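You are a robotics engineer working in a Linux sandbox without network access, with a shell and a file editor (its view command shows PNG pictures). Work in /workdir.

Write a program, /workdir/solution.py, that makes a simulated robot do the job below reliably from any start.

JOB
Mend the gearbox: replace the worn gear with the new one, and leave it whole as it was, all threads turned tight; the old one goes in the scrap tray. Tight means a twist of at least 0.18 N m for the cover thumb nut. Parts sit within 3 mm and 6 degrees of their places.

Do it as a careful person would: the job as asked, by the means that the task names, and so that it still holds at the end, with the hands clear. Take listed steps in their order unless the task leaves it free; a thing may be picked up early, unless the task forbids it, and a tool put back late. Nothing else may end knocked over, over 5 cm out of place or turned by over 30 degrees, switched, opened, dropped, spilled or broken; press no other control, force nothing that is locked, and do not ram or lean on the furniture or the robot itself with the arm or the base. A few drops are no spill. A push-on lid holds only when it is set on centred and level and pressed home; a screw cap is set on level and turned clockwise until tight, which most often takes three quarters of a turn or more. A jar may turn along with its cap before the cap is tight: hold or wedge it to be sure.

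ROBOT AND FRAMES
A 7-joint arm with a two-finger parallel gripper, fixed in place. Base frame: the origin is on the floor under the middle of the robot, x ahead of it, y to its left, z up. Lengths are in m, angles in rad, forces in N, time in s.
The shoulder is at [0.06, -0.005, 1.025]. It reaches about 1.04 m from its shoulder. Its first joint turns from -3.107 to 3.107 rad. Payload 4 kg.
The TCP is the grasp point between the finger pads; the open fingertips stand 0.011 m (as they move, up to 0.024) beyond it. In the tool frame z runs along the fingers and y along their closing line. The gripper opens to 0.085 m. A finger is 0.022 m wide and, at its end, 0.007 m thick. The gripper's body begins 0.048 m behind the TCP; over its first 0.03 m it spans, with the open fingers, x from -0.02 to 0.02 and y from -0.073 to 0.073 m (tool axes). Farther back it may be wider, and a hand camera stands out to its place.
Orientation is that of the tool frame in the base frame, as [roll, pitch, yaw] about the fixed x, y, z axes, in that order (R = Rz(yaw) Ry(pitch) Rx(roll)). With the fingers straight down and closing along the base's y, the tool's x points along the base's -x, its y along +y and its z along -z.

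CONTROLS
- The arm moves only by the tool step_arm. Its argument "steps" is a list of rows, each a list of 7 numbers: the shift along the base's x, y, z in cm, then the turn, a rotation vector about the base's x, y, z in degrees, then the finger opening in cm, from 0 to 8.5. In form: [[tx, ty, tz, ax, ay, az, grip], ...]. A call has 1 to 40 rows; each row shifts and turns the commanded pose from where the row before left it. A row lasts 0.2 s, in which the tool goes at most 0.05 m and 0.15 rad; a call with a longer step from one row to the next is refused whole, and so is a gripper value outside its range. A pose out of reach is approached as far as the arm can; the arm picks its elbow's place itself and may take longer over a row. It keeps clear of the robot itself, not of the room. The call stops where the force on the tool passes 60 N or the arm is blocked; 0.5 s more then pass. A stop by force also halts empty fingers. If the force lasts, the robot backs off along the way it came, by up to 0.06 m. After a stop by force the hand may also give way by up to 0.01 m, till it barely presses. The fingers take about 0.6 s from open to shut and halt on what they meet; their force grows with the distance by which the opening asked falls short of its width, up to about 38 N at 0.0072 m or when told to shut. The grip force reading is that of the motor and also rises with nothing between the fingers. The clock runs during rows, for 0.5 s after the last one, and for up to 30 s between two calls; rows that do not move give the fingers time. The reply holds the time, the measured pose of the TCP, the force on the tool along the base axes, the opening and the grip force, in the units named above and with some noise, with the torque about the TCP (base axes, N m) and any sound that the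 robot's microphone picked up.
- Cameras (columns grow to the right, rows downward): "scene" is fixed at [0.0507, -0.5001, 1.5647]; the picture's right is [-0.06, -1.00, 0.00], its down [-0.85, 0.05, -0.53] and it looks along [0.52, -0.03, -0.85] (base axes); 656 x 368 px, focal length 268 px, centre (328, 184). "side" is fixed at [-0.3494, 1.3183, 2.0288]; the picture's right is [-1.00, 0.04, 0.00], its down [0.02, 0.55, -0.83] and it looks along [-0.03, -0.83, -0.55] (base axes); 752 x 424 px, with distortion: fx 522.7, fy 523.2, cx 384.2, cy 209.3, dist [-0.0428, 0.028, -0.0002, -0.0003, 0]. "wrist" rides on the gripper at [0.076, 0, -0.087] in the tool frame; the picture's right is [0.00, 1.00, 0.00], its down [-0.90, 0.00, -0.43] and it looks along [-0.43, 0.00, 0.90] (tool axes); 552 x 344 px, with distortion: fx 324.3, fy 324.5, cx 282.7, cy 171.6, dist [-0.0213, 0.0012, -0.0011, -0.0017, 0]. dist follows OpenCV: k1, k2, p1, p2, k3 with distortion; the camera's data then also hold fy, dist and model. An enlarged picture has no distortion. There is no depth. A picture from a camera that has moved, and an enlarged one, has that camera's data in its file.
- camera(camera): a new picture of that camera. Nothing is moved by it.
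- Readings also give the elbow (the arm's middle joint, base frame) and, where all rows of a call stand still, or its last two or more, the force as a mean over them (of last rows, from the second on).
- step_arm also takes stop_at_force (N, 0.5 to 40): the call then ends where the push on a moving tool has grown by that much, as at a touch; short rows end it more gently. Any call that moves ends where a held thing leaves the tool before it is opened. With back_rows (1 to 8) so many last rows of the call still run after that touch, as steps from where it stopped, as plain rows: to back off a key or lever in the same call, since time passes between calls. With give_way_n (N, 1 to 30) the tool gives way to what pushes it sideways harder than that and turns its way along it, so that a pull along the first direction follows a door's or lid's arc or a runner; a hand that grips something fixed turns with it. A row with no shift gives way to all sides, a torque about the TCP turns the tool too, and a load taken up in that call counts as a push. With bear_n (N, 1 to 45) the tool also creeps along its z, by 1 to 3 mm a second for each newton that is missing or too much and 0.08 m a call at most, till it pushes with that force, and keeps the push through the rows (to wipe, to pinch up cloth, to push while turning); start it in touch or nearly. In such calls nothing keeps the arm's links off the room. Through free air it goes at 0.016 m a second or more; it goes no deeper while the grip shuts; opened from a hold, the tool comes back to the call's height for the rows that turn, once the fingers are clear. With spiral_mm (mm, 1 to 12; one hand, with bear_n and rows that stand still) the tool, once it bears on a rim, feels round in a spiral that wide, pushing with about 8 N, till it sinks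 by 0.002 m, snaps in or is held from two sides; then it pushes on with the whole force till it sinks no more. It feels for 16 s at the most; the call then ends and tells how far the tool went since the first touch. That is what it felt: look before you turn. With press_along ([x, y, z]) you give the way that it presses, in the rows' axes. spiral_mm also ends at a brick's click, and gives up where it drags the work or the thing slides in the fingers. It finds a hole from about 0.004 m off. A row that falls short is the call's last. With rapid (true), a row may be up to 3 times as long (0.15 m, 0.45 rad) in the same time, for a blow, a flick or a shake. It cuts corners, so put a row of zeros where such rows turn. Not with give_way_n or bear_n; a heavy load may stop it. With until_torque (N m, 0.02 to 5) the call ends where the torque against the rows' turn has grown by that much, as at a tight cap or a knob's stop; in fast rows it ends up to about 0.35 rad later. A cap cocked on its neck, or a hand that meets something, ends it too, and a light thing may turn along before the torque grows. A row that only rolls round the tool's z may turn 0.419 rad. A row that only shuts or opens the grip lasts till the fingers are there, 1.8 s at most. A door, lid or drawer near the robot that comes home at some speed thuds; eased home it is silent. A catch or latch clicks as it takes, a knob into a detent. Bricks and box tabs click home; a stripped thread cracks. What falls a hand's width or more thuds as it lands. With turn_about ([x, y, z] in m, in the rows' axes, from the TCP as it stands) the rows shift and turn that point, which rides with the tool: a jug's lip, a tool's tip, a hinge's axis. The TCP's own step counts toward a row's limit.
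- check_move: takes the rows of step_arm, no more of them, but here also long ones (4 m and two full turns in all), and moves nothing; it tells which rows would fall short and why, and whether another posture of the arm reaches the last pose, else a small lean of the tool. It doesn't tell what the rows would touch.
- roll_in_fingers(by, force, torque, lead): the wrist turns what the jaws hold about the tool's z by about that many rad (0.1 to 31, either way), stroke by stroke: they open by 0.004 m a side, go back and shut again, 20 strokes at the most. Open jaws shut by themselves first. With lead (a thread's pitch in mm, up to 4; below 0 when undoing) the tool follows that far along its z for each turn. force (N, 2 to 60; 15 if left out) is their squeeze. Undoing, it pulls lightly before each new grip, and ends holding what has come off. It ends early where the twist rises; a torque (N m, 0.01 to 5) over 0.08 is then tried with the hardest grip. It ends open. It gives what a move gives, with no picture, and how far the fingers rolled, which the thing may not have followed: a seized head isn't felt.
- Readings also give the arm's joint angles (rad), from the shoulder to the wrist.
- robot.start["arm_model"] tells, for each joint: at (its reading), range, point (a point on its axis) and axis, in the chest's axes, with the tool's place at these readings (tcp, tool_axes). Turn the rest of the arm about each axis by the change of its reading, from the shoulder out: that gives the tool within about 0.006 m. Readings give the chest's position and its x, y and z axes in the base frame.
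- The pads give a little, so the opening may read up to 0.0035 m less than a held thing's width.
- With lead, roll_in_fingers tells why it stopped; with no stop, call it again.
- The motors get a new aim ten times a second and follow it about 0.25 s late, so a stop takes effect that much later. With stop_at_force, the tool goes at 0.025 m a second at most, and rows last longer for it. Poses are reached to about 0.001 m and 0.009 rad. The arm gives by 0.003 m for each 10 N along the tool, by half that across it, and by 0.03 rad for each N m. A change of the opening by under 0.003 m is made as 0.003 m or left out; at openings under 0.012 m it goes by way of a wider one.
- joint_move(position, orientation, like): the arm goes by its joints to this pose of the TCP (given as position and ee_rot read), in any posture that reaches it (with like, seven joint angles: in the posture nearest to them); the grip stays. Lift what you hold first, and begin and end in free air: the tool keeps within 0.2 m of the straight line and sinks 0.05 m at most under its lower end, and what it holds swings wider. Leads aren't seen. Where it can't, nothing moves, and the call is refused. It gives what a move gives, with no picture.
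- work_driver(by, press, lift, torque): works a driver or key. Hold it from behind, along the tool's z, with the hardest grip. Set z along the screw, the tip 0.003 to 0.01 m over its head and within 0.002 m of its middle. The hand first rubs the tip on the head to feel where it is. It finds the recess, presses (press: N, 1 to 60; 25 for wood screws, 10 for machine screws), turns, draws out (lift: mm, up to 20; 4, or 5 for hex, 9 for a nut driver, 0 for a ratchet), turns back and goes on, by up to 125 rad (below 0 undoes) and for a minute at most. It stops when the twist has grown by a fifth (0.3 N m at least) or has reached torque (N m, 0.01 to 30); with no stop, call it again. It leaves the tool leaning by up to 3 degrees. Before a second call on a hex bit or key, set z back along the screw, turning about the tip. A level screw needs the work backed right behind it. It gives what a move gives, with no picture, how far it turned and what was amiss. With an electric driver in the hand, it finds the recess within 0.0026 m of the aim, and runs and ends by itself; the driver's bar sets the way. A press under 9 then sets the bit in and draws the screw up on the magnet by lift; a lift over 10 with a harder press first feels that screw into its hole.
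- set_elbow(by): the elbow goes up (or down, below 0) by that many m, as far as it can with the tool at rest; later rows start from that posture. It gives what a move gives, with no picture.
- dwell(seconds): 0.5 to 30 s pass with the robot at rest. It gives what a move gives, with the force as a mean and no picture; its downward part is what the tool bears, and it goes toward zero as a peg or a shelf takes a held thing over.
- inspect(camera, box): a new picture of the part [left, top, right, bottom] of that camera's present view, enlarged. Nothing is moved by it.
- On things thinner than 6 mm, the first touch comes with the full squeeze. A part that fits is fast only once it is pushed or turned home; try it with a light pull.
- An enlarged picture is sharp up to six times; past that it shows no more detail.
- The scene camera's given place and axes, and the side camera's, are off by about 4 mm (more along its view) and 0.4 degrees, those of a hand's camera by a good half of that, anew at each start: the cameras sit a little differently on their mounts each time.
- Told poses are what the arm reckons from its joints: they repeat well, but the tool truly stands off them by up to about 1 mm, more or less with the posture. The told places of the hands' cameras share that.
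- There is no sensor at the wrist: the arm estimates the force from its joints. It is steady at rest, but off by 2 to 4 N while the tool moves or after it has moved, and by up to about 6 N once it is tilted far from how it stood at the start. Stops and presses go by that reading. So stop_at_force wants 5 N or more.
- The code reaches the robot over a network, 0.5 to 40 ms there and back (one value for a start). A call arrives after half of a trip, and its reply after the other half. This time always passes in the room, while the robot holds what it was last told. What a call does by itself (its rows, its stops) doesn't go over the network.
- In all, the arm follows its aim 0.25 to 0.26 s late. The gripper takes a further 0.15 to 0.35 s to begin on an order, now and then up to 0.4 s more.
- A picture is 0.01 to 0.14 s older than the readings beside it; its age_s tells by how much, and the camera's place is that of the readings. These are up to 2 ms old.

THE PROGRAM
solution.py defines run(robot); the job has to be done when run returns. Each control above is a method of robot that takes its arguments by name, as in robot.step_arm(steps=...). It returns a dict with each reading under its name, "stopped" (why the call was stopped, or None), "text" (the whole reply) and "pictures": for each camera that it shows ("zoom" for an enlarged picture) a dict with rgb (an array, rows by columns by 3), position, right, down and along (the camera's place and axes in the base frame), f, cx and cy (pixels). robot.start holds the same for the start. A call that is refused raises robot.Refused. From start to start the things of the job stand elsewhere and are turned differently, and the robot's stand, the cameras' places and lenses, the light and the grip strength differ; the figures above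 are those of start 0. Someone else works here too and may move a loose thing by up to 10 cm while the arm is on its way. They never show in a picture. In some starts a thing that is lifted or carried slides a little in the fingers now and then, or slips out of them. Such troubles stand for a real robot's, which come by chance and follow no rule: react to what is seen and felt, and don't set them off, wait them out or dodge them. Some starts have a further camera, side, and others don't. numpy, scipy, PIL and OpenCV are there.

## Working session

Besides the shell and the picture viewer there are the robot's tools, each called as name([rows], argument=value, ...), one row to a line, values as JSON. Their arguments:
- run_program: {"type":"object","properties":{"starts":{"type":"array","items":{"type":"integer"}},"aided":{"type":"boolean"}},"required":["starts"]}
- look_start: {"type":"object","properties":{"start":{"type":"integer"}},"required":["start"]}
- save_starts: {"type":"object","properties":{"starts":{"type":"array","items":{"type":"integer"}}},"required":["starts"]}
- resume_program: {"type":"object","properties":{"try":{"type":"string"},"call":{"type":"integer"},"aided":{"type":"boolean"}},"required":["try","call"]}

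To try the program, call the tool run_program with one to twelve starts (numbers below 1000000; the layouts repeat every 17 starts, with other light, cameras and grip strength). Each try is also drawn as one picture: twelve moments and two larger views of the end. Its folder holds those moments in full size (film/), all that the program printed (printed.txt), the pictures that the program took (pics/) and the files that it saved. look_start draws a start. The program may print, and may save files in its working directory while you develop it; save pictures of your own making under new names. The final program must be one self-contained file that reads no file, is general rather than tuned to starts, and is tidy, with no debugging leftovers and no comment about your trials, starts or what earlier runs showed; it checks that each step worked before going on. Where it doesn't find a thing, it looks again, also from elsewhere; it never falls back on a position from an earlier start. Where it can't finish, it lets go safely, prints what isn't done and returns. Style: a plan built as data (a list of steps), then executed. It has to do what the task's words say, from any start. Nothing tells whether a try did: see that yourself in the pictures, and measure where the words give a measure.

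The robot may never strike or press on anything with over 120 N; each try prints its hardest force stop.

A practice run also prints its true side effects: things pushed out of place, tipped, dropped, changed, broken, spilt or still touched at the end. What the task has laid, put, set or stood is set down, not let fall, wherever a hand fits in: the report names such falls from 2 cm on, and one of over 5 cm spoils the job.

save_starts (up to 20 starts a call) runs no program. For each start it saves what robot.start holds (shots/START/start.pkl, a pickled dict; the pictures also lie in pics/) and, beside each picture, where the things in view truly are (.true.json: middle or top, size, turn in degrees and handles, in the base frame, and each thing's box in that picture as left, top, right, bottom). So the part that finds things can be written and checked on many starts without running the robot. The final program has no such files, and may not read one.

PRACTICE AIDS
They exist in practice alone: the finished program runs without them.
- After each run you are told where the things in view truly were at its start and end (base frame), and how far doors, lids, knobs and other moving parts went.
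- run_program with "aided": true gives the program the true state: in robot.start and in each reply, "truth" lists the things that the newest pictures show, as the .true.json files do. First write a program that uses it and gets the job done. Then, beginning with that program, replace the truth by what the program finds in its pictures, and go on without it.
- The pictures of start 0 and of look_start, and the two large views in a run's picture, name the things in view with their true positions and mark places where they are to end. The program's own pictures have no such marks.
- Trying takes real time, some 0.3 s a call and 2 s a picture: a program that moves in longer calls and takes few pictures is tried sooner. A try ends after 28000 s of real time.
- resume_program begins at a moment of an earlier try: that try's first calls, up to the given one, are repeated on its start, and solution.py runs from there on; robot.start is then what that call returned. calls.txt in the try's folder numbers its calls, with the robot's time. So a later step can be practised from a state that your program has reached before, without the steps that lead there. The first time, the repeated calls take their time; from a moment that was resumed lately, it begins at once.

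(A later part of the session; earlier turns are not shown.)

run_program(starts=[100,101,102,103,104,105,106,107,108,109,110,111], aided=true)

```text
start 100: the program ran to its end; ended at 827 s after 354 calls; force stops 0; side effects: none; picture: runs/023_start100/film.png
truly, at the start (base frame, m): ice cream churn middle [0.424, -0.441, 0.827], turned -135.0 degrees; new gear middle [0.591, -0.177, 0.764], turned -133.0 degrees; green double gear middle [0.389, -0.477, 0.877], turned -135.0 degrees; brass drive pinion middle [0.428, -0.486, 0.897], turned -135.0 degrees; clear gear cover middle [0.419, -0.44, 0.907], turned -135.0 degrees; orange spacer collar middle [0.429, -0.486, 0.907], turned -135.0 degrees; red churn crank middle [0.453, -0.462, 0.934], turned -135.0 degrees; cover thumb nut middle [0.46, -0.389, 0.909], turned -135.0 degrees; cover thumb nut middle [0.362, -0.427, 0.909], turned -135.0 degrees; black crank cap middle [0.429, -0.486, 0.933], turned -135.0 degrees; worn gear middle [0.424, -0.441, 0.874], turned -135.0 degrees; icream scrap top [0.191, -0.575, 0.752], turned -137.0 degrees; blue spares tray middle [0.598, -0.184, 0.756], turned -133.0 degrees
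truly, at the end (base frame, m): ice cream churn middle [0.424, -0.442, 0.827], turned -135.0 degrees; new gear middle [0.424, -0.442, 0.874], turned -136.0 degrees; green double gear middle [0.389, -0.477, 0.877], turned -136.0 degrees; brass drive pinion middle [0.428, -0.487, 0.897], turned -136.0 degrees; clear gear cover middle [0.42, -0.441, 0.907], turned -135.0 degrees; orange spacer collar middle [0.428, -0.487, 0.907], turned -136.0 degrees; red churn crank middle [0.453, -0.463, 0.934], turned -137.0 degrees; cover thumb nut middle [0.46, -0.389, 0.909], turned 138.0 degrees; cover thumb nut middle [0.362, -0.427, 0.909], turned -172.0 degrees; black crank cap middle [0.428, -0.486, 0.932], turned -135.0 degrees; worn gear middle [0.191, -0.576, 0.764], turned -165.0 degrees; icream scrap top [0.191, -0.575, 0.752], turned -137.0 degrees; churn leaflet middle [0.622, -0.639, 0.881], turned -135.0 degrees; scrap tray middle [0.191, -0.575, 0.756], turned -137.0 degrees
Done: look the work over
Done: pull off the cap
Done: lift off the crank
Done: lift off the collar
Done: unscrew the front thumb nut
Done: unscrew the left thumb nut
Done: lift off the cover
Done: take out the pinion
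Done: take out the green gear
Done: lay the worn gear in the scrap tray
Done: fit the new gear
Done: fit the green gear
Done: fit the pinion
Done: fit the cover
left thumb nut: it has slipped out of the fingers
Done: screw the left thumb nut tight
Done: screw the front thumb nut tight
Done: fit the collar
Done: fit the crank
Done: press on the cap
Done: true up the crank
Done: check the gearbox

start 101: the program ran to its end; ended at 787 s after 335 calls; force stops 0; side effects: none; picture: runs/023_start101/film.png
truly, at the start (base frame, m): ice cream churn middle [0.495, -0.441, 0.827], turned -135.0 degrees; new gear middle [0.63, -0.204, 0.764], turned -129.0 degrees; green double gear middle [0.46, -0.477, 0.877], turned -135.0 degrees; brass drive pinion middle [0.499, -0.486, 0.897], turned -135.0 degrees; clear gear cover middle [0.49, -0.44, 0.907], turned -135.0 degrees; orange spacer collar middle [0.499, -0.486, 0.907], turned -135.0 degrees; red churn crank middle [0.523, -0.462, 0.934], turned -135.0 degrees; cover thumb nut middle [0.53, -0.389, 0.909], turned -135.0 degrees; cover thumb nut middle [0.433, -0.427, 0.909], turned -135.0 degrees; black crank cap middle [0.5, -0.486, 0.933], turned -135.0 degrees; worn gear middle [0.495, -0.441, 0.874], turned -135.0 degrees; icream scrap top [0.209, -0.603, 0.752], turned -139.0 degrees
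truly, at the end (base frame, m): ice cream churn middle [0.495, -0.441, 0.827], turned -135.0 degrees; new gear middle [0.495, -0.441, 0.874], turned -135.0 degrees; green double gear middle [0.459, -0.476, 0.877], turned -135.0 degrees; brass drive pinion middle [0.499, -0.486, 0.897], turned -133.0 degrees; clear gear cover middle [0.491, -0.44, 0.907], turned -136.0 degrees; orange spacer collar middle [0.499, -0.486, 0.907], turned -137.0 degrees; red churn crank middle [0.523, -0.461, 0.934], turned -133.0 degrees; cover thumb nut middle [0.531, -0.389, 0.909], turned 53.0 degrees; cover thumb nut middle [0.433, -0.427, 0.909], turned -122.0 degrees; black crank cap middle [0.499, -0.486, 0.933], turned -135.0 degrees; worn gear middle [0.209, -0.603, 0.764], turned -165.0 degrees; icream scrap top [0.209, -0.603, 0.752], turned -139.0 degrees; churn leaflet middle [0.693, -0.639, 0.881], turned -135.0 degrees; blue spares tray middle [0.638, -0.21, 0.756], turned -129.0 degrees
Done: look the work over
Done: pull off the cap
Done: lift off the crank
Done: lift off the collar
front thumb nut: stopped in row 2: the held thing left the tool; the commanded pose is now the measured one
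Done: unscrew the front thumb nut
Done: unscrew the left thumb nut
Done: lift off the cover
Done: take out the pinion
Done: take out the green gear
Done: lay the worn gear in the scrap tray
Done: fit the new gear
Done: fit the green gear
Done: fit the pinion
Done: fit the cover
Done: screw the left thumb nut tight
Done: screw the front thumb nut tight
Done: fit the collar
Done: fit the crank
Done: press on the cap
Done: true up the crank
Done: check the gearbox

start 102: the program ran to its end; ended at 1063 s after 348 calls; force stops 0; side effects: none; picture: runs/023_start102/film.png
truly, at the start (base frame, m): ice cream churn middle [0.46, -0.477, 0.827], turned -135.0 degrees; new gear middle [0.595, -0.229, 0.764], turned -134.0 degrees; green double gear middle [0.424, -0.512, 0.877], turned -135.0 degrees; brass drive pinion middle [0.464, -0.522, 0.897], turned -135.0 degrees; clear gear cover middle [0.455, -0.476, 0.907], turned -135.0 degrees; orange spacer collar middle [0.464, -0.521, 0.907], turned -135.0 degrees; red churn crank middle [0.488, -0.497, 0.934], turned -135.0 degrees; cover thumb nut middle [0.495, -0.424, 0.909], turned -135.0 degrees; cover thumb nut middle [0.397, -0.462, 0.909], turned -135.0 degrees; black crank cap middle [0.464, -0.521, 0.933], turned -135.0 degrees; worn gear middle [0.46, -0.477, 0.874], turned -135.0 degrees; icream scrap top [0.199, -0.637, 0.752], turned -142.0 degrees
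truly, at the end (base frame, m): ice cream churn middle [0.46, -0.477, 0.827], turned -135.0 degrees; new gear middle [0.46, -0.476, 0.874], turned -142.0 degrees; green double gear middle [0.425, -0.512, 0.877], turned -115.0 degrees; brass drive pinion middle [0.464, -0.522, 0.897], turned -137.0 degrees; clear gear cover middle [0.456, -0.476, 0.907], turned -135.0 degrees; orange spacer collar middle [0.464, -0.522, 0.907], turned -138.0 degrees; red churn crank middle [0.489, -0.497, 0.932], turned -137.0 degrees; cover thumb nut middle [0.496, -0.424, 0.909], turned 55.0 degrees; cover thumb nut middle [0.398, -0.462, 0.909], turned -172.0 degrees; black crank cap middle [0.464, -0.521, 0.934], turned -121.0 degrees; worn gear middle [0.199, -0.637, 0.764], turned -178.0 degrees; icream scrap top [0.199, -0.637, 0.752], turned -142.0 degrees; churn leaflet middle [0.658, -0.674, 0.881], turned -135.0 degrees; scrap tray middle [0.199, -0.637, 0.756], turned -142.0 degrees
Done: look the work over
Done: pull off the cap
Done: lift off the crank
Done: lift off the collar
Done: unscrew the front thumb nut
Done: unscrew the left thumb nut
Done: lift off the cover
Done: take out the pinion
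Done: take out the green gear
Done: lay the worn gear in the scrap tray
Done: fit the new gear
Done: fit the green gear
Done: fit the pinion
Done: fit the cover
Done: screw the left thumb nut tight
Done: screw the front thumb nut tight
Done: fit the collar
Done: fit the crank
cap: it does not snap on
cap: it does not snap on
cap: there is no place to put it
cap: there is no place to put it
cap: there is no place to put it
cap: there is no place to put it
cap: there is no place to put it
cap: there is no place to put it
cap: there is no place to put it
cap: there is no place to put it
cap: there is no place to put it
cap: there is no place to put it
Stopped: the cap did not get there in 12 tries. Not done: press on the cap; true up the crank; check the gearbox.

start 103: the program ran to its end; ended at 756 s after 321 calls; force stops 0; side effects: none; picture: runs/023_start103/film.png
truly, at the start (base frame, m): ice cream churn middle [0.495, -0.441, 0.827], turned -135.0 degrees; new gear middle [0.651, -0.173, 0.764], turned -132.0 degrees; green double gear middle [0.46, -0.477, 0.877], turned -135.0 degrees; brass drive pinion middle [0.499, -0.486, 0.897], turned -135.0 degrees; clear gear cover middle [0.49, -0.441, 0.907], turned -135.0 degrees; orange spacer collar middle [0.499, -0.486, 0.907], turned -135.0 degrees; red churn crank middle [0.523, -0.462, 0.934], turned -135.0 degrees; cover thumb nut middle [0.53, -0.389, 0.909], turned -135.0 degrees; cover thumb nut middle [0.433, -0.427, 0.909], turned -135.0 degrees; black crank cap middle [0.5, -0.486, 0.933], turned -135.0 degrees; worn gear middle [0.495, -0.441, 0.874], turned -135.0 degrees; icream scrap top [0.269, -0.592, 0.752], turned -136.0 degrees
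truly, at the end (base frame, m): ice cream churn middle [0.495, -0.441, 0.827], turned -135.0 degrees; new gear middle [0.495, -0.441, 0.874], turned -134.0 degrees; green double gear middle [0.46, -0.477, 0.877], turned -134.0 degrees; brass drive pinion middle [0.499, -0.487, 0.897], turned -135.0 degrees; clear gear cover middle [0.491, -0.441, 0.907], turned -135.0 degrees; orange spacer collar middle [0.499, -0.487, 0.907], turned -128.0 degrees; red churn crank middle [0.524, -0.463, 0.934], turned -135.0 degrees; cover thumb nut middle [0.531, -0.389, 0.909], turned 115.0 degrees; cover thumb nut middle [0.433, -0.427, 0.909], turned -170.0 degrees; black crank cap middle [0.5, -0.486, 0.933], turned -136.0 degrees; worn gear middle [0.269, -0.592, 0.764], turned -150.0 degrees; icream scrap top [0.269, -0.592, 0.752], turned -136.0 degrees; churn leaflet middle [0.693, -0.639, 0.881], turned -135.0 degrees; scrap tray middle [0.269, -0.592, 0.756], turned -136.0 degrees; blue spares tray middle [0.658, -0.179, 0.756], turned -132.0 degrees
Done: look the work over
Done: pull off the cap
Done: lift off the crank
Done: lift off the collar
Done: unscrew the front thumb nut
Done: unscrew the left thumb nut
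Done: lift off the cover
Done: take out the pinion
Done: take out the green gear
Done: lay the worn gear in the scrap tray
Done: fit the new gear
Done: fit the green gear
Done: fit the pinion
Done: fit the cover
Done: screw the left thumb nut tight
Done: screw the front thumb nut tight
Done: fit the collar
Done: fit the crank
Done: press on the cap
Done: true up the crank
Done: check the gearbox

start 104: the program ran to its end; ended at 773 s after 321 calls; force stops 0; side effects: none; picture: runs/023_start104/film.png
truly, at the start (base frame, m): ice cream churn middle [0.424, -0.512, 0.827], turned -135.0 degrees; new gear middle [0.556, -0.27, 0.764], turned -148.0 degrees; green double gear middle [0.389, -0.547, 0.877], turned -135.0 degrees; brass drive pinion middle [0.428, -0.557, 0.897], turned -135.0 degrees; clear gear cover middle [0.419, -0.511, 0.907], turned -135.0 degrees; orange spacer collar middle [0.429, -0.557, 0.907], turned -135.0 degrees; red churn crank middle [0.453, -0.533, 0.934], turned -135.0 degrees; cover thumb nut middle [0.46, -0.46, 0.909], turned -135.0 degrees; cover thumb nut middle [0.362, -0.498, 0.909], turned -135.0 degrees; black crank cap middle [0.429, -0.556, 0.933], turned -135.0 degrees; worn gear middle [0.424, -0.512, 0.874], turned -135.0 degrees; icream scrap top [0.131, -0.686, 0.752], turned -139.0 degrees
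truly, at the end (base frame, m): ice cream churn middle [0.424, -0.512, 0.827], turned -135.0 degrees; new gear middle [0.424, -0.512, 0.874], turned -136.0 degrees; green double gear middle [0.389, -0.548, 0.877], turned -134.0 degrees; brass drive pinion middle [0.428, -0.557, 0.897], turned -136.0 degrees; clear gear cover middle [0.419, -0.511, 0.907], turned -135.0 degrees; orange spacer collar middle [0.428, -0.558, 0.907], turned -133.0 degrees; red churn crank middle [0.452, -0.533, 0.934], turned -136.0 degrees; cover thumb nut middle [0.46, -0.46, 0.909], turned 57.0 degrees; cover thumb nut middle [0.362, -0.498, 0.909], turned 143.0 degrees; black crank cap middle [0.428, -0.557, 0.932], turned -135.0 degrees; worn gear middle [0.131, -0.689, 0.764], turned -164.0 degrees; icream scrap top [0.131, -0.686, 0.752], turned -139.0 degrees; churn leaflet middle [0.622, -0.71, 0.881], turned -135.0 degrees; blue spares tray middle [0.561, -0.278, 0.756], turned -148.0 degrees
Done: look the work over
Done: pull off the cap
Done: lift off the crank
Done: lift off the collar
Done: unscrew the front thumb nut
Done: unscrew the left thumb nut
Done: lift off the cover
Done: take out the pinion
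Done: take out the green gear
Done: lay the worn gear in the scrap tray
Done: fit the new gear
Done: fit the green gear
Done: fit the pinion
Done: fit the cover
Done: screw the left thumb nut tight
Done: screw the front thumb nut tight
Done: fit the collar
Done: fit the crank
Done: press on the cap
Done: true up the crank
Done: check the gearbox

start 105: the program ran to its end; ended at 2044 s after 856 calls; force stops 0; side effects: icream crank on the floor; picture: runs/023_start105/film.png
truly, at the start (base frame, m): ice cream churn middle [0.424, -0.512, 0.827], turned -135.0 degrees; new gear middle [0.603, -0.226, 0.764], turned -129.0 degrees; green double gear middle [0.389, -0.547, 0.877], turned -135.0 degrees; brass drive pinion middle [0.428, -0.557, 0.897], turned -135.0 degrees; clear gear cover middle [0.419, -0.511, 0.907], turned -135.0 degrees; orange spacer collar middle [0.429, -0.557, 0.907], turned -135.0 degrees; red churn crank middle [0.453, -0.533, 0.934], turned -135.0 degrees; cover thumb nut middle [0.46, -0.46, 0.909], turned -135.0 degrees; cover thumb nut middle [0.362, -0.498, 0.909], turned -135.0 degrees; black crank cap middle [0.429, -0.556, 0.933], turned -135.0 degrees; worn gear middle [0.424, -0.512, 0.874], turned -135.0 degrees; icream scrap top [0.183, -0.657, 0.752], turned -152.0 degrees
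truly, at the end (base frame, m): ice cream churn middle [0.424, -0.512, 0.827], turned -135.0 degrees; new gear middle [0.424, -0.512, 0.874], turned -135.0 degrees; green double gear middle [0.389, -0.547, 0.877], turned -134.0 degrees; brass drive pinion middle [0.428, -0.557, 0.897], turned -136.0 degrees; clear gear cover middle [0.419, -0.511, 0.907], turned -135.0 degrees; orange spacer collar middle [0.428, -0.557, 0.907], turned -121.0 degrees; red churn crank middle [-0.083, -0.87, 0.021], turned -59.0 degrees; cover thumb nut middle [0.46, -0.459, 0.909], turned -170.0 degrees; cover thumb nut middle [0.362, -0.497, 0.909], turned 155.0 degrees; black crank cap middle [0.469, -0.332, 0.756], turned -120.0 degrees; worn gear middle [0.18, -0.652, 0.764], turned -165.0 degrees; icream scrap top [0.183, -0.657, 0.752], turned -152.0 degrees; blue spares tray middle [0.611, -0.233, 0.756], turned -129.0 degrees
Done: look the work over
Done: pull off the cap
Done: lift off the crank
Done: lift off the collar
Done: unscrew the front thumb nut
Done: unscrew the left thumb nut
Done: lift off the cover
Done: take out the pinion
Done: take out the green gear
Done: lay the worn gear in the scrap tray
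Done: fit the new gear
Done: fit the green gear
Done: fit the pinion
Done: fit the cover
Done: screw the left thumb nut tight
Done: screw the front thumb nut tight
Done: fit the collar
crank: stopped in row 5: the held thing left the tool; the commanded pose is now the measured one
crank: the crank is not to be found
crank: the crank is not to be found
crank: the crank is not to be found
crank: the crank is not to be found
crank: the crank is not to be found
crank: the crank is not to be found
crank: the crank is not to be found
crank: the crank is not to be found
crank: the crank is not to be found
crank: the crank is not to be found
crank: the crank is not to be found
Stopped: the crank did not get there in 12 tries. Not done: fit the crank; press on the cap; true up the crank; check the gearbox.

start 106: the program ran to its end; ended at 1016 s after 390 calls; force stops 0; side effects: none; picture: runs/023_start106/film.png
truly, at the start (base frame, m): ice cream churn middle [0.354, -0.441, 0.827], turned -135.0 degrees; new gear middle [0.492, -0.19, 0.764], turned -132.0 degrees; green double gear middle [0.318, -0.477, 0.877], turned -135.0 degrees; brass drive pinion middle [0.357, -0.486, 0.897], turned -135.0 degrees; clear gear cover middle [0.349, -0.44, 0.907], turned -135.0 degrees; orange spacer collar middle [0.358, -0.486, 0.907], turned -135.0 degrees; red churn crank middle [0.382, -0.462, 0.934], turned -135.0 degrees; cover thumb nut middle [0.389, -0.389, 0.909], turned -135.0 degrees; cover thumb nut middle [0.291, -0.427, 0.909], turned -135.0 degrees; black crank cap middle [0.358, -0.486, 0.933], turned -135.0 degrees; worn gear middle [0.354, -0.441, 0.874], turned -135.0 degrees; icream scrap top [0.123, -0.587, 0.752], turned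 -134.0 degrees; blue spares tray middle [0.499, -0.197, 0.756], turned -132.0 degrees
truly, at the end (base frame, m): ice cream churn middle [0.354, -0.44, 0.827], turned -136.0 degrees; new gear middle [0.354, -0.44, 0.874], turned -136.0 degrees; green double gear middle [0.318, -0.475, 0.877], turned -135.0 degrees; brass drive pinion middle [0.357, -0.485, 0.897], turned -136.0 degrees; clear gear cover middle [0.349, -0.439, 0.907], turned -136.0 degrees; orange spacer collar middle [0.357, -0.485, 0.907], turned -135.0 degrees; red churn crank middle [0.382, -0.461, 0.934], turned -136.0 degrees; cover thumb nut middle [0.39, -0.388, 0.909], turned 125.0 degrees; cover thumb nut middle [0.292, -0.425, 0.909], turned 170.0 degrees; black crank cap middle [0.358, -0.485, 0.933], turned -136.0 degrees; worn gear middle [0.123, -0.589, 0.764], turned -165.0 degrees; icream scrap top [0.123, -0.587, 0.752], turned -134.0 degrees; churn leaflet middle [0.551, -0.639, 0.881], turned -135.0 degrees; scrap tray middle [0.123, -0.587, 0.756], turned -134.0 degrees; blue spares tray middle [0.499, -0.197, 0.756], turned -132.0 degrees
Done: look the work over
Done: pull off the cap
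Done: lift off the crank
Done: lift off the collar
Done: unscrew the front thumb nut
Done: unscrew the left thumb nut
Done: lift off the cover
Done: take out the pinion
Done: take out the green gear
Done: lay the worn gear in the scrap tray
Done: fit the new gear
Done: fit the green gear
Done: fit the pinion
Done: fit the cover
left thumb nut: stopped in row 5: the held thing left the tool; the commanded pose is now the measured one
left thumb nut: stopped in row 4: the held thing left the tool; the commanded pose is now the measured one
Done: screw the left thumb nut tight
Done: screw the front thumb nut tight
Done: fit the collar
Done: fit the crank
Done: press on the cap
Done: true up the crank
Done: check the gearbox

start 107: the program ran to its end; ended at 835 s after 361 calls; force stops 0; side effects: none; picture: runs/023_start107/film.png
truly, at the start (base frame, m): ice cream churn middle [0.53, -0.476, 0.827], turned -135.0 degrees; new gear middle [0.661, -0.219, 0.764], turned -133.0 degrees; green double gear middle [0.495, -0.512, 0.877], turned -135.0 degrees; brass drive pinion middle [0.534, -0.522, 0.897], turned -135.0 degrees; clear gear cover middle [0.525, -0.476, 0.907], turned -135.0 degrees; orange spacer collar middle [0.535, -0.521, 0.907], turned -135.0 degrees; red churn crank middle [0.559, -0.497, 0.934], turned -135.0 degrees; cover thumb nut middle [0.566, -0.424, 0.909], turned -135.0 degrees; cover thumb nut middle [0.468, -0.462, 0.909], turned -135.0 degrees; black crank cap middle [0.535, -0.521, 0.933], turned -135.0 degrees; worn gear middle [0.53, -0.476, 0.874], turned -135.0 degrees; icream scrap top [0.272, -0.64, 0.752], turned -139.0 degrees
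truly, at the end (base frame, m): ice cream churn middle [0.53, -0.477, 0.827], turned -135.0 degrees; new gear middle [0.531, -0.477, 0.874], turned -136.0 degrees; green double gear middle [0.495, -0.512, 0.877], turned -133.0 degrees; brass drive pinion middle [0.534, -0.522, 0.897], turned -134.0 degrees; clear gear cover middle [0.526, -0.476, 0.907], turned -136.0 degrees; orange spacer collar middle [0.534, -0.522, 0.907], turned -136.0 degrees; red churn crank middle [0.559, -0.498, 0.934], turned -136.0 degrees; cover thumb nut middle [0.566, -0.424, 0.909], turned 69.0 degrees; cover thumb nut middle [0.468, -0.462, 0.909], turned 141.0 degrees; black crank cap middle [0.534, -0.521, 0.933], turned -126.0 degrees; worn gear middle [0.27, -0.642, 0.764], turned -177.0 degrees; icream scrap top [0.272, -0.64, 0.752], turned -139.0 degrees; churn leaflet middle [0.728, -0.674, 0.881], turned -135.0 degrees; blue spares tray middle [0.669, -0.226, 0.756], turned -133.0 degrees; scrap tray middle [0.272, -0.64, 0.756], turned -139.0 degrees
Done: look the work over
Done: pull off the cap
Done: lift off the crank
Done: lift off the collar
Done: unscrew the front thumb nut
Done: unscrew the left thumb nut
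Done: lift off the cover
Done: take out the pinion
Done: take out the green gear
Done: lay the worn gear in the scrap tray
Done: fit the new gear
Done: fit the green gear
Done: fit the pinion
Done: fit the cover
Done: screw the left thumb nut tight
Done: screw the front thumb nut tight
Done: fit the collar
Done: fit the crank
cap: it does not snap on
Done: press on the cap
Done: true up the crank
Done: check the gearbox

start 108: the program ran to its end; ended at 876 s after 402 calls; force stops 0; side effects: none; picture: runs/023_start108/film.png
truly, at the start (base frame, m): ice cream churn middle [0.424, -0.441, 0.827], turned -135.0 degrees; new gear middle [0.586, -0.175, 0.764], turned -137.0 degrees; green double gear middle [0.389, -0.477, 0.877], turned -135.0 degrees; brass drive pinion middle [0.428, -0.486, 0.897], turned -135.0 degrees; clear gear cover middle [0.419, -0.44, 0.907], turned -135.0 degrees; orange spacer collar middle [0.429, -0.486, 0.907], turned -135.0 degrees; red churn crank middle [0.453, -0.462, 0.934], turned -135.0 degrees; cover thumb nut middle [0.46, -0.389, 0.909], turned -135.0 degrees; cover thumb nut middle [0.362, -0.427, 0.909], turned -135.0 degrees; black crank cap middle [0.429, -0.486, 0.933], turned -135.0 degrees; worn gear middle [0.424, -0.441, 0.874], turned -135.0 degrees; icream scrap top [0.159, -0.597, 0.752], turned -125.0 degrees
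truly, at the end (base frame, m): ice cream churn middle [0.423, -0.442, 0.827], turned -137.0 degrees; new gear middle [0.423, -0.442, 0.874], turned -137.0 degrees; green double gear middle [0.386, -0.476, 0.877], turned -137.0 degrees; brass drive pinion middle [0.425, -0.487, 0.897], turned -136.0 degrees; clear gear cover middle [0.418, -0.442, 0.907], turned -137.0 degrees; orange spacer collar middle [0.424, -0.488, 0.907], turned -140.0 degrees; red churn crank middle [0.45, -0.464, 0.934], turned -136.0 degrees; cover thumb nut middle [0.459, -0.39, 0.909], turned 55.0 degrees; cover thumb nut middle [0.361, -0.426, 0.909], turned 86.0 degrees; black crank cap middle [0.425, -0.487, 0.932], turned -139.0 degrees; worn gear middle [0.159, -0.6, 0.764], turned -165.0 degrees; icream scrap top [0.159, -0.597, 0.752], turned -125.0 degrees; churn leaflet middle [0.622, -0.639, 0.881], turned -135.0 degrees; scrap tray middle [0.159, -0.597, 0.756], turned -125.0 degrees
Done: look the work over
Done: pull off the cap
Done: lift off the crank
Done: lift off the collar
Done: unscrew the front thumb nut
Done: unscrew the left thumb nut
Done: lift off the cover
Done: take out the pinion
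Done: take out the green gear
worn gear: stopped in row 6: the held thing left the tool; the commanded pose is now the measured one
Done: lay the worn gear in the scrap tray
Done: fit the new gear
Done: fit the green gear
Done: fit the pinion
Done: fit the cover
Done: screw the left thumb nut tight
front thumb nut: it does not go down on its pin
front thumb nut: it does not come free
Done: screw the front thumb nut tight
Done: fit the collar
Done: fit the crank
cap: it does not snap on
Done: press on the cap
Done: true up the crank
Done: check the gearbox

start 109: the program ran to its end; ended at 785 s after 322 calls; force stops 0; side effects: none; picture: runs/023_start109/film.png
truly, at the start (base frame, m): ice cream churn middle [0.53, -0.406, 0.827], turned -135.0 degrees; new gear middle [0.663, -0.149, 0.764], turned -147.0 degrees; green double gear middle [0.495, -0.441, 0.877], turned -135.0 degrees; brass drive pinion middle [0.534, -0.451, 0.897], turned -135.0 degrees; clear gear cover middle [0.525, -0.405, 0.907], turned -135.0 degrees; orange spacer collar middle [0.535, -0.451, 0.907], turned -135.0 degrees; red churn crank middle [0.559, -0.427, 0.934], turned -135.0 degrees; cover thumb nut middle [0.566, -0.354, 0.909], turned -135.0 degrees; cover thumb nut middle [0.468, -0.392, 0.909], turned -135.0 degrees; black crank cap middle [0.535, -0.45, 0.933], turned -135.0 degrees; worn gear middle [0.53, -0.406, 0.874], turned -135.0 degrees; icream scrap top [0.254, -0.587, 0.752], turned -118.0 degrees
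truly, at the end (base frame, m): ice cream churn middle [0.53, -0.406, 0.827], turned -135.0 degrees; new gear middle [0.531, -0.406, 0.874], turned -136.0 degrees; green double gear middle [0.495, -0.441, 0.877], turned -135.0 degrees; brass drive pinion middle [0.534, -0.451, 0.897], turned -136.0 degrees; clear gear cover middle [0.526, -0.406, 0.907], turned -136.0 degrees; orange spacer collar middle [0.534, -0.451, 0.907], turned -141.0 degrees; red churn crank middle [0.558, -0.426, 0.934], turned -136.0 degrees; cover thumb nut middle [0.566, -0.354, 0.909], turned 67.0 degrees; cover thumb nut middle [0.468, -0.391, 0.909], turned -119.0 degrees; black crank cap middle [0.535, -0.45, 0.933], turned -136.0 degrees; worn gear middle [0.253, -0.592, 0.764], turned -171.0 degrees; icream scrap top [0.254, -0.587, 0.752], turned -118.0 degrees; churn leaflet middle [0.728, -0.604, 0.881], turned -135.0 degrees; blue spares tray middle [0.668, -0.157, 0.756], turned -147.0 degrees
Done: look the work over
Done: pull off the cap
Done: lift off the crank
Done: lift off the collar
Done: unscrew the front thumb nut
Done: unscrew the left thumb nut
Done: lift off the cover
Done: take out the pinion
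Done: take out the green gear
Done: lay the worn gear in the scrap tray
Done: fit the new gear
Done: fit the green gear
Done: fit the pinion
Done: fit the cover
Done: screw the left thumb nut tight
Done: screw the front thumb nut tight
Done: fit the collar
Done: fit the crank
Done: press on the cap
Done: true up the crank
Done: check the gearbox

start 110: the program ran to its end; ended at 846 s after 377 calls; force stops 0; side effects: none; picture: runs/023_start110/film.png
truly, at the start (base frame, m): ice cream churn middle [0.354, -0.441, 0.827], turned -135.0 degrees; new gear middle [0.505, -0.173, 0.764], turned -152.0 degrees; green double gear middle [0.318, -0.477, 0.877], turned -135.0 degrees; brass drive pinion middle [0.357, -0.486, 0.897], turned -135.0 degrees; clear gear cover middle [0.349, -0.44, 0.907], turned -135.0 degrees; orange spacer collar middle [0.358, -0.486, 0.907], turned -135.0 degrees; red churn crank middle [0.382, -0.462, 0.934], turned -135.0 degrees; cover thumb nut middle [0.389, -0.389, 0.909], turned -135.0 degrees; cover thumb nut middle [0.291, -0.427, 0.909], turned -135.0 degrees; black crank cap middle [0.358, -0.486, 0.933], turned -135.0 degrees; worn gear middle [0.354, -0.441, 0.874], turned -135.0 degrees; icream scrap top [0.102, -0.611, 0.752], turned -138.0 degrees
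truly, at the end (base frame, m): ice cream churn middle [0.354, -0.441, 0.827], turned -135.0 degrees; new gear middle [0.354, -0.441, 0.874], turned -135.0 degrees; green double gear middle [0.318, -0.476, 0.877], turned -136.0 degrees; brass drive pinion middle [0.357, -0.487, 0.897], turned -137.0 degrees; clear gear cover middle [0.348, -0.44, 0.907], turned -135.0 degrees; orange spacer collar middle [0.357, -0.487, 0.907], turned -144.0 degrees; red churn crank middle [0.383, -0.463, 0.933], turned -137.0 degrees; cover thumb nut middle [0.389, -0.389, 0.909], turned 155.0 degrees; cover thumb nut middle [0.291, -0.427, 0.909], turned 175.0 degrees; black crank cap middle [0.359, -0.486, 0.934], turned -128.0 degrees; worn gear middle [0.103, -0.612, 0.764], turned -166.0 degrees; icream scrap top [0.102, -0.611, 0.752], turned -138.0 degrees; churn leaflet middle [0.551, -0.639, 0.881], turned -135.0 degrees; blue spares tray middle [0.509, -0.182, 0.756], turned -152.0 degrees; scrap tray middle [0.102, -0.611, 0.756], turned -138.0 degrees
Done: look the work over
Done: pull off the cap
Done: lift off the crank
Done: lift off the collar
Done: unscrew the front thumb nut
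Done: unscrew the left thumb nut
Done: lift off the cover
Done: take out the pinion
Done: take out the green gear
Done: lay the worn gear in the scrap tray
Done: fit the new gear
Done: fit the green gear
Done: fit the pinion
cover: the fingers missed it
Done: fit the cover
Done: screw the left thumb nut tight
Done: screw the front thumb nut tight
Done: fit the collar
Done: fit the crank
cap: it does not snap on
cap: it does not snap on
Done: press on the cap
Done: true up the crank
Done: check the gearbox

start 111: the program ran to its end; ended at 867 s after 385 calls; force stops 0; side effects: none; picture: runs/023_start111/film.png
truly, at the start (base frame, m): ice cream churn middle [0.53, -0.406, 0.827], turned -135.0 degrees; new gear middle [0.675, -0.136, 0.764], turned -133.0 degrees; green double gear middle [0.495, -0.441, 0.877], turned -135.0 degrees; brass drive pinion middle [0.534, -0.451, 0.897], turned -135.0 degrees; clear gear cover middle [0.525, -0.405, 0.907], turned -135.0 degrees; orange spacer collar middle [0.535, -0.45, 0.907], turned -135.0 degrees; red churn crank middle [0.559, -0.427, 0.934], turned -135.0 degrees; cover thumb nut middle [0.566, -0.353, 0.909], turned -135.0 degrees; cover thumb nut middle [0.468, -0.392, 0.909], turned -135.0 degrees; black crank cap middle [0.535, -0.45, 0.933], turned -135.0 degrees; worn gear middle [0.53, -0.406, 0.874], turned -135.0 degrees; icream scrap top [0.24, -0.57, 0.752], turned -128.0 degrees; scrap tray middle [0.24, -0.57, 0.756], turned -128.0 degrees
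truly, at the end (base frame, m): ice cream churn middle [0.524, -0.408, 0.827], turned -139.0 degrees; new gear middle [0.524, -0.408, 0.874], turned -141.0 degrees; green double gear middle [0.487, -0.441, 0.877], turned -134.0 degrees; brass drive pinion middle [0.524, -0.454, 0.897], turned 31.0 degrees; clear gear cover middle [0.519, -0.407, 0.907], turned -139.0 degrees; orange spacer collar middle [0.524, -0.454, 0.907], turned -138.0 degrees; red churn crank middle [0.494, -0.473, 0.934], turned 31.0 degrees; cover thumb nut middle [0.563, -0.358, 0.909], turned 64.0 degrees; cover thumb nut middle [0.463, -0.39, 0.909], turned 122.0 degrees; black crank cap middle [0.523, -0.455, 0.933], turned -49.0 degrees; worn gear middle [0.238, -0.568, 0.764], turned -164.0 degrees; icream scrap top [0.24, -0.57, 0.752], turned -128.0 degrees; churn leaflet middle [0.728, -0.604, 0.881], turned -135.0 degrees; scrap tray middle [0.24, -0.57, 0.756], turned -128.0 degrees
Done: look the work over
Done: pull off the cap
Done: lift off the crank
Done: lift off the collar
Done: unscrew the front thumb nut
Done: unscrew the left thumb nut
Done: lift off the cover
Done: take out the pinion
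Done: take out the green gear
Done: lay the worn gear in the scrap tray
Done: fit the new gear
Done: fit the green gear
Done: fit the pinion
Done: fit the cover
Done: screw the left thumb nut tight
Done: screw the front thumb nut tight
Done: fit the collar
Done: fit the crank
cap: it does not snap on
cap: stopped in row 2: the arm was blocked; the commanded pose is now the measured one
cap: stopped in row 2: the arm was blocked; the commanded pose is now the measured one
cap: stopped in row 2: the arm was blocked; the commanded pose is now the measured one
Done: press on the cap
Stopped: the crank is not to be seen. Not done: true up the crank; check the gearbox.
```

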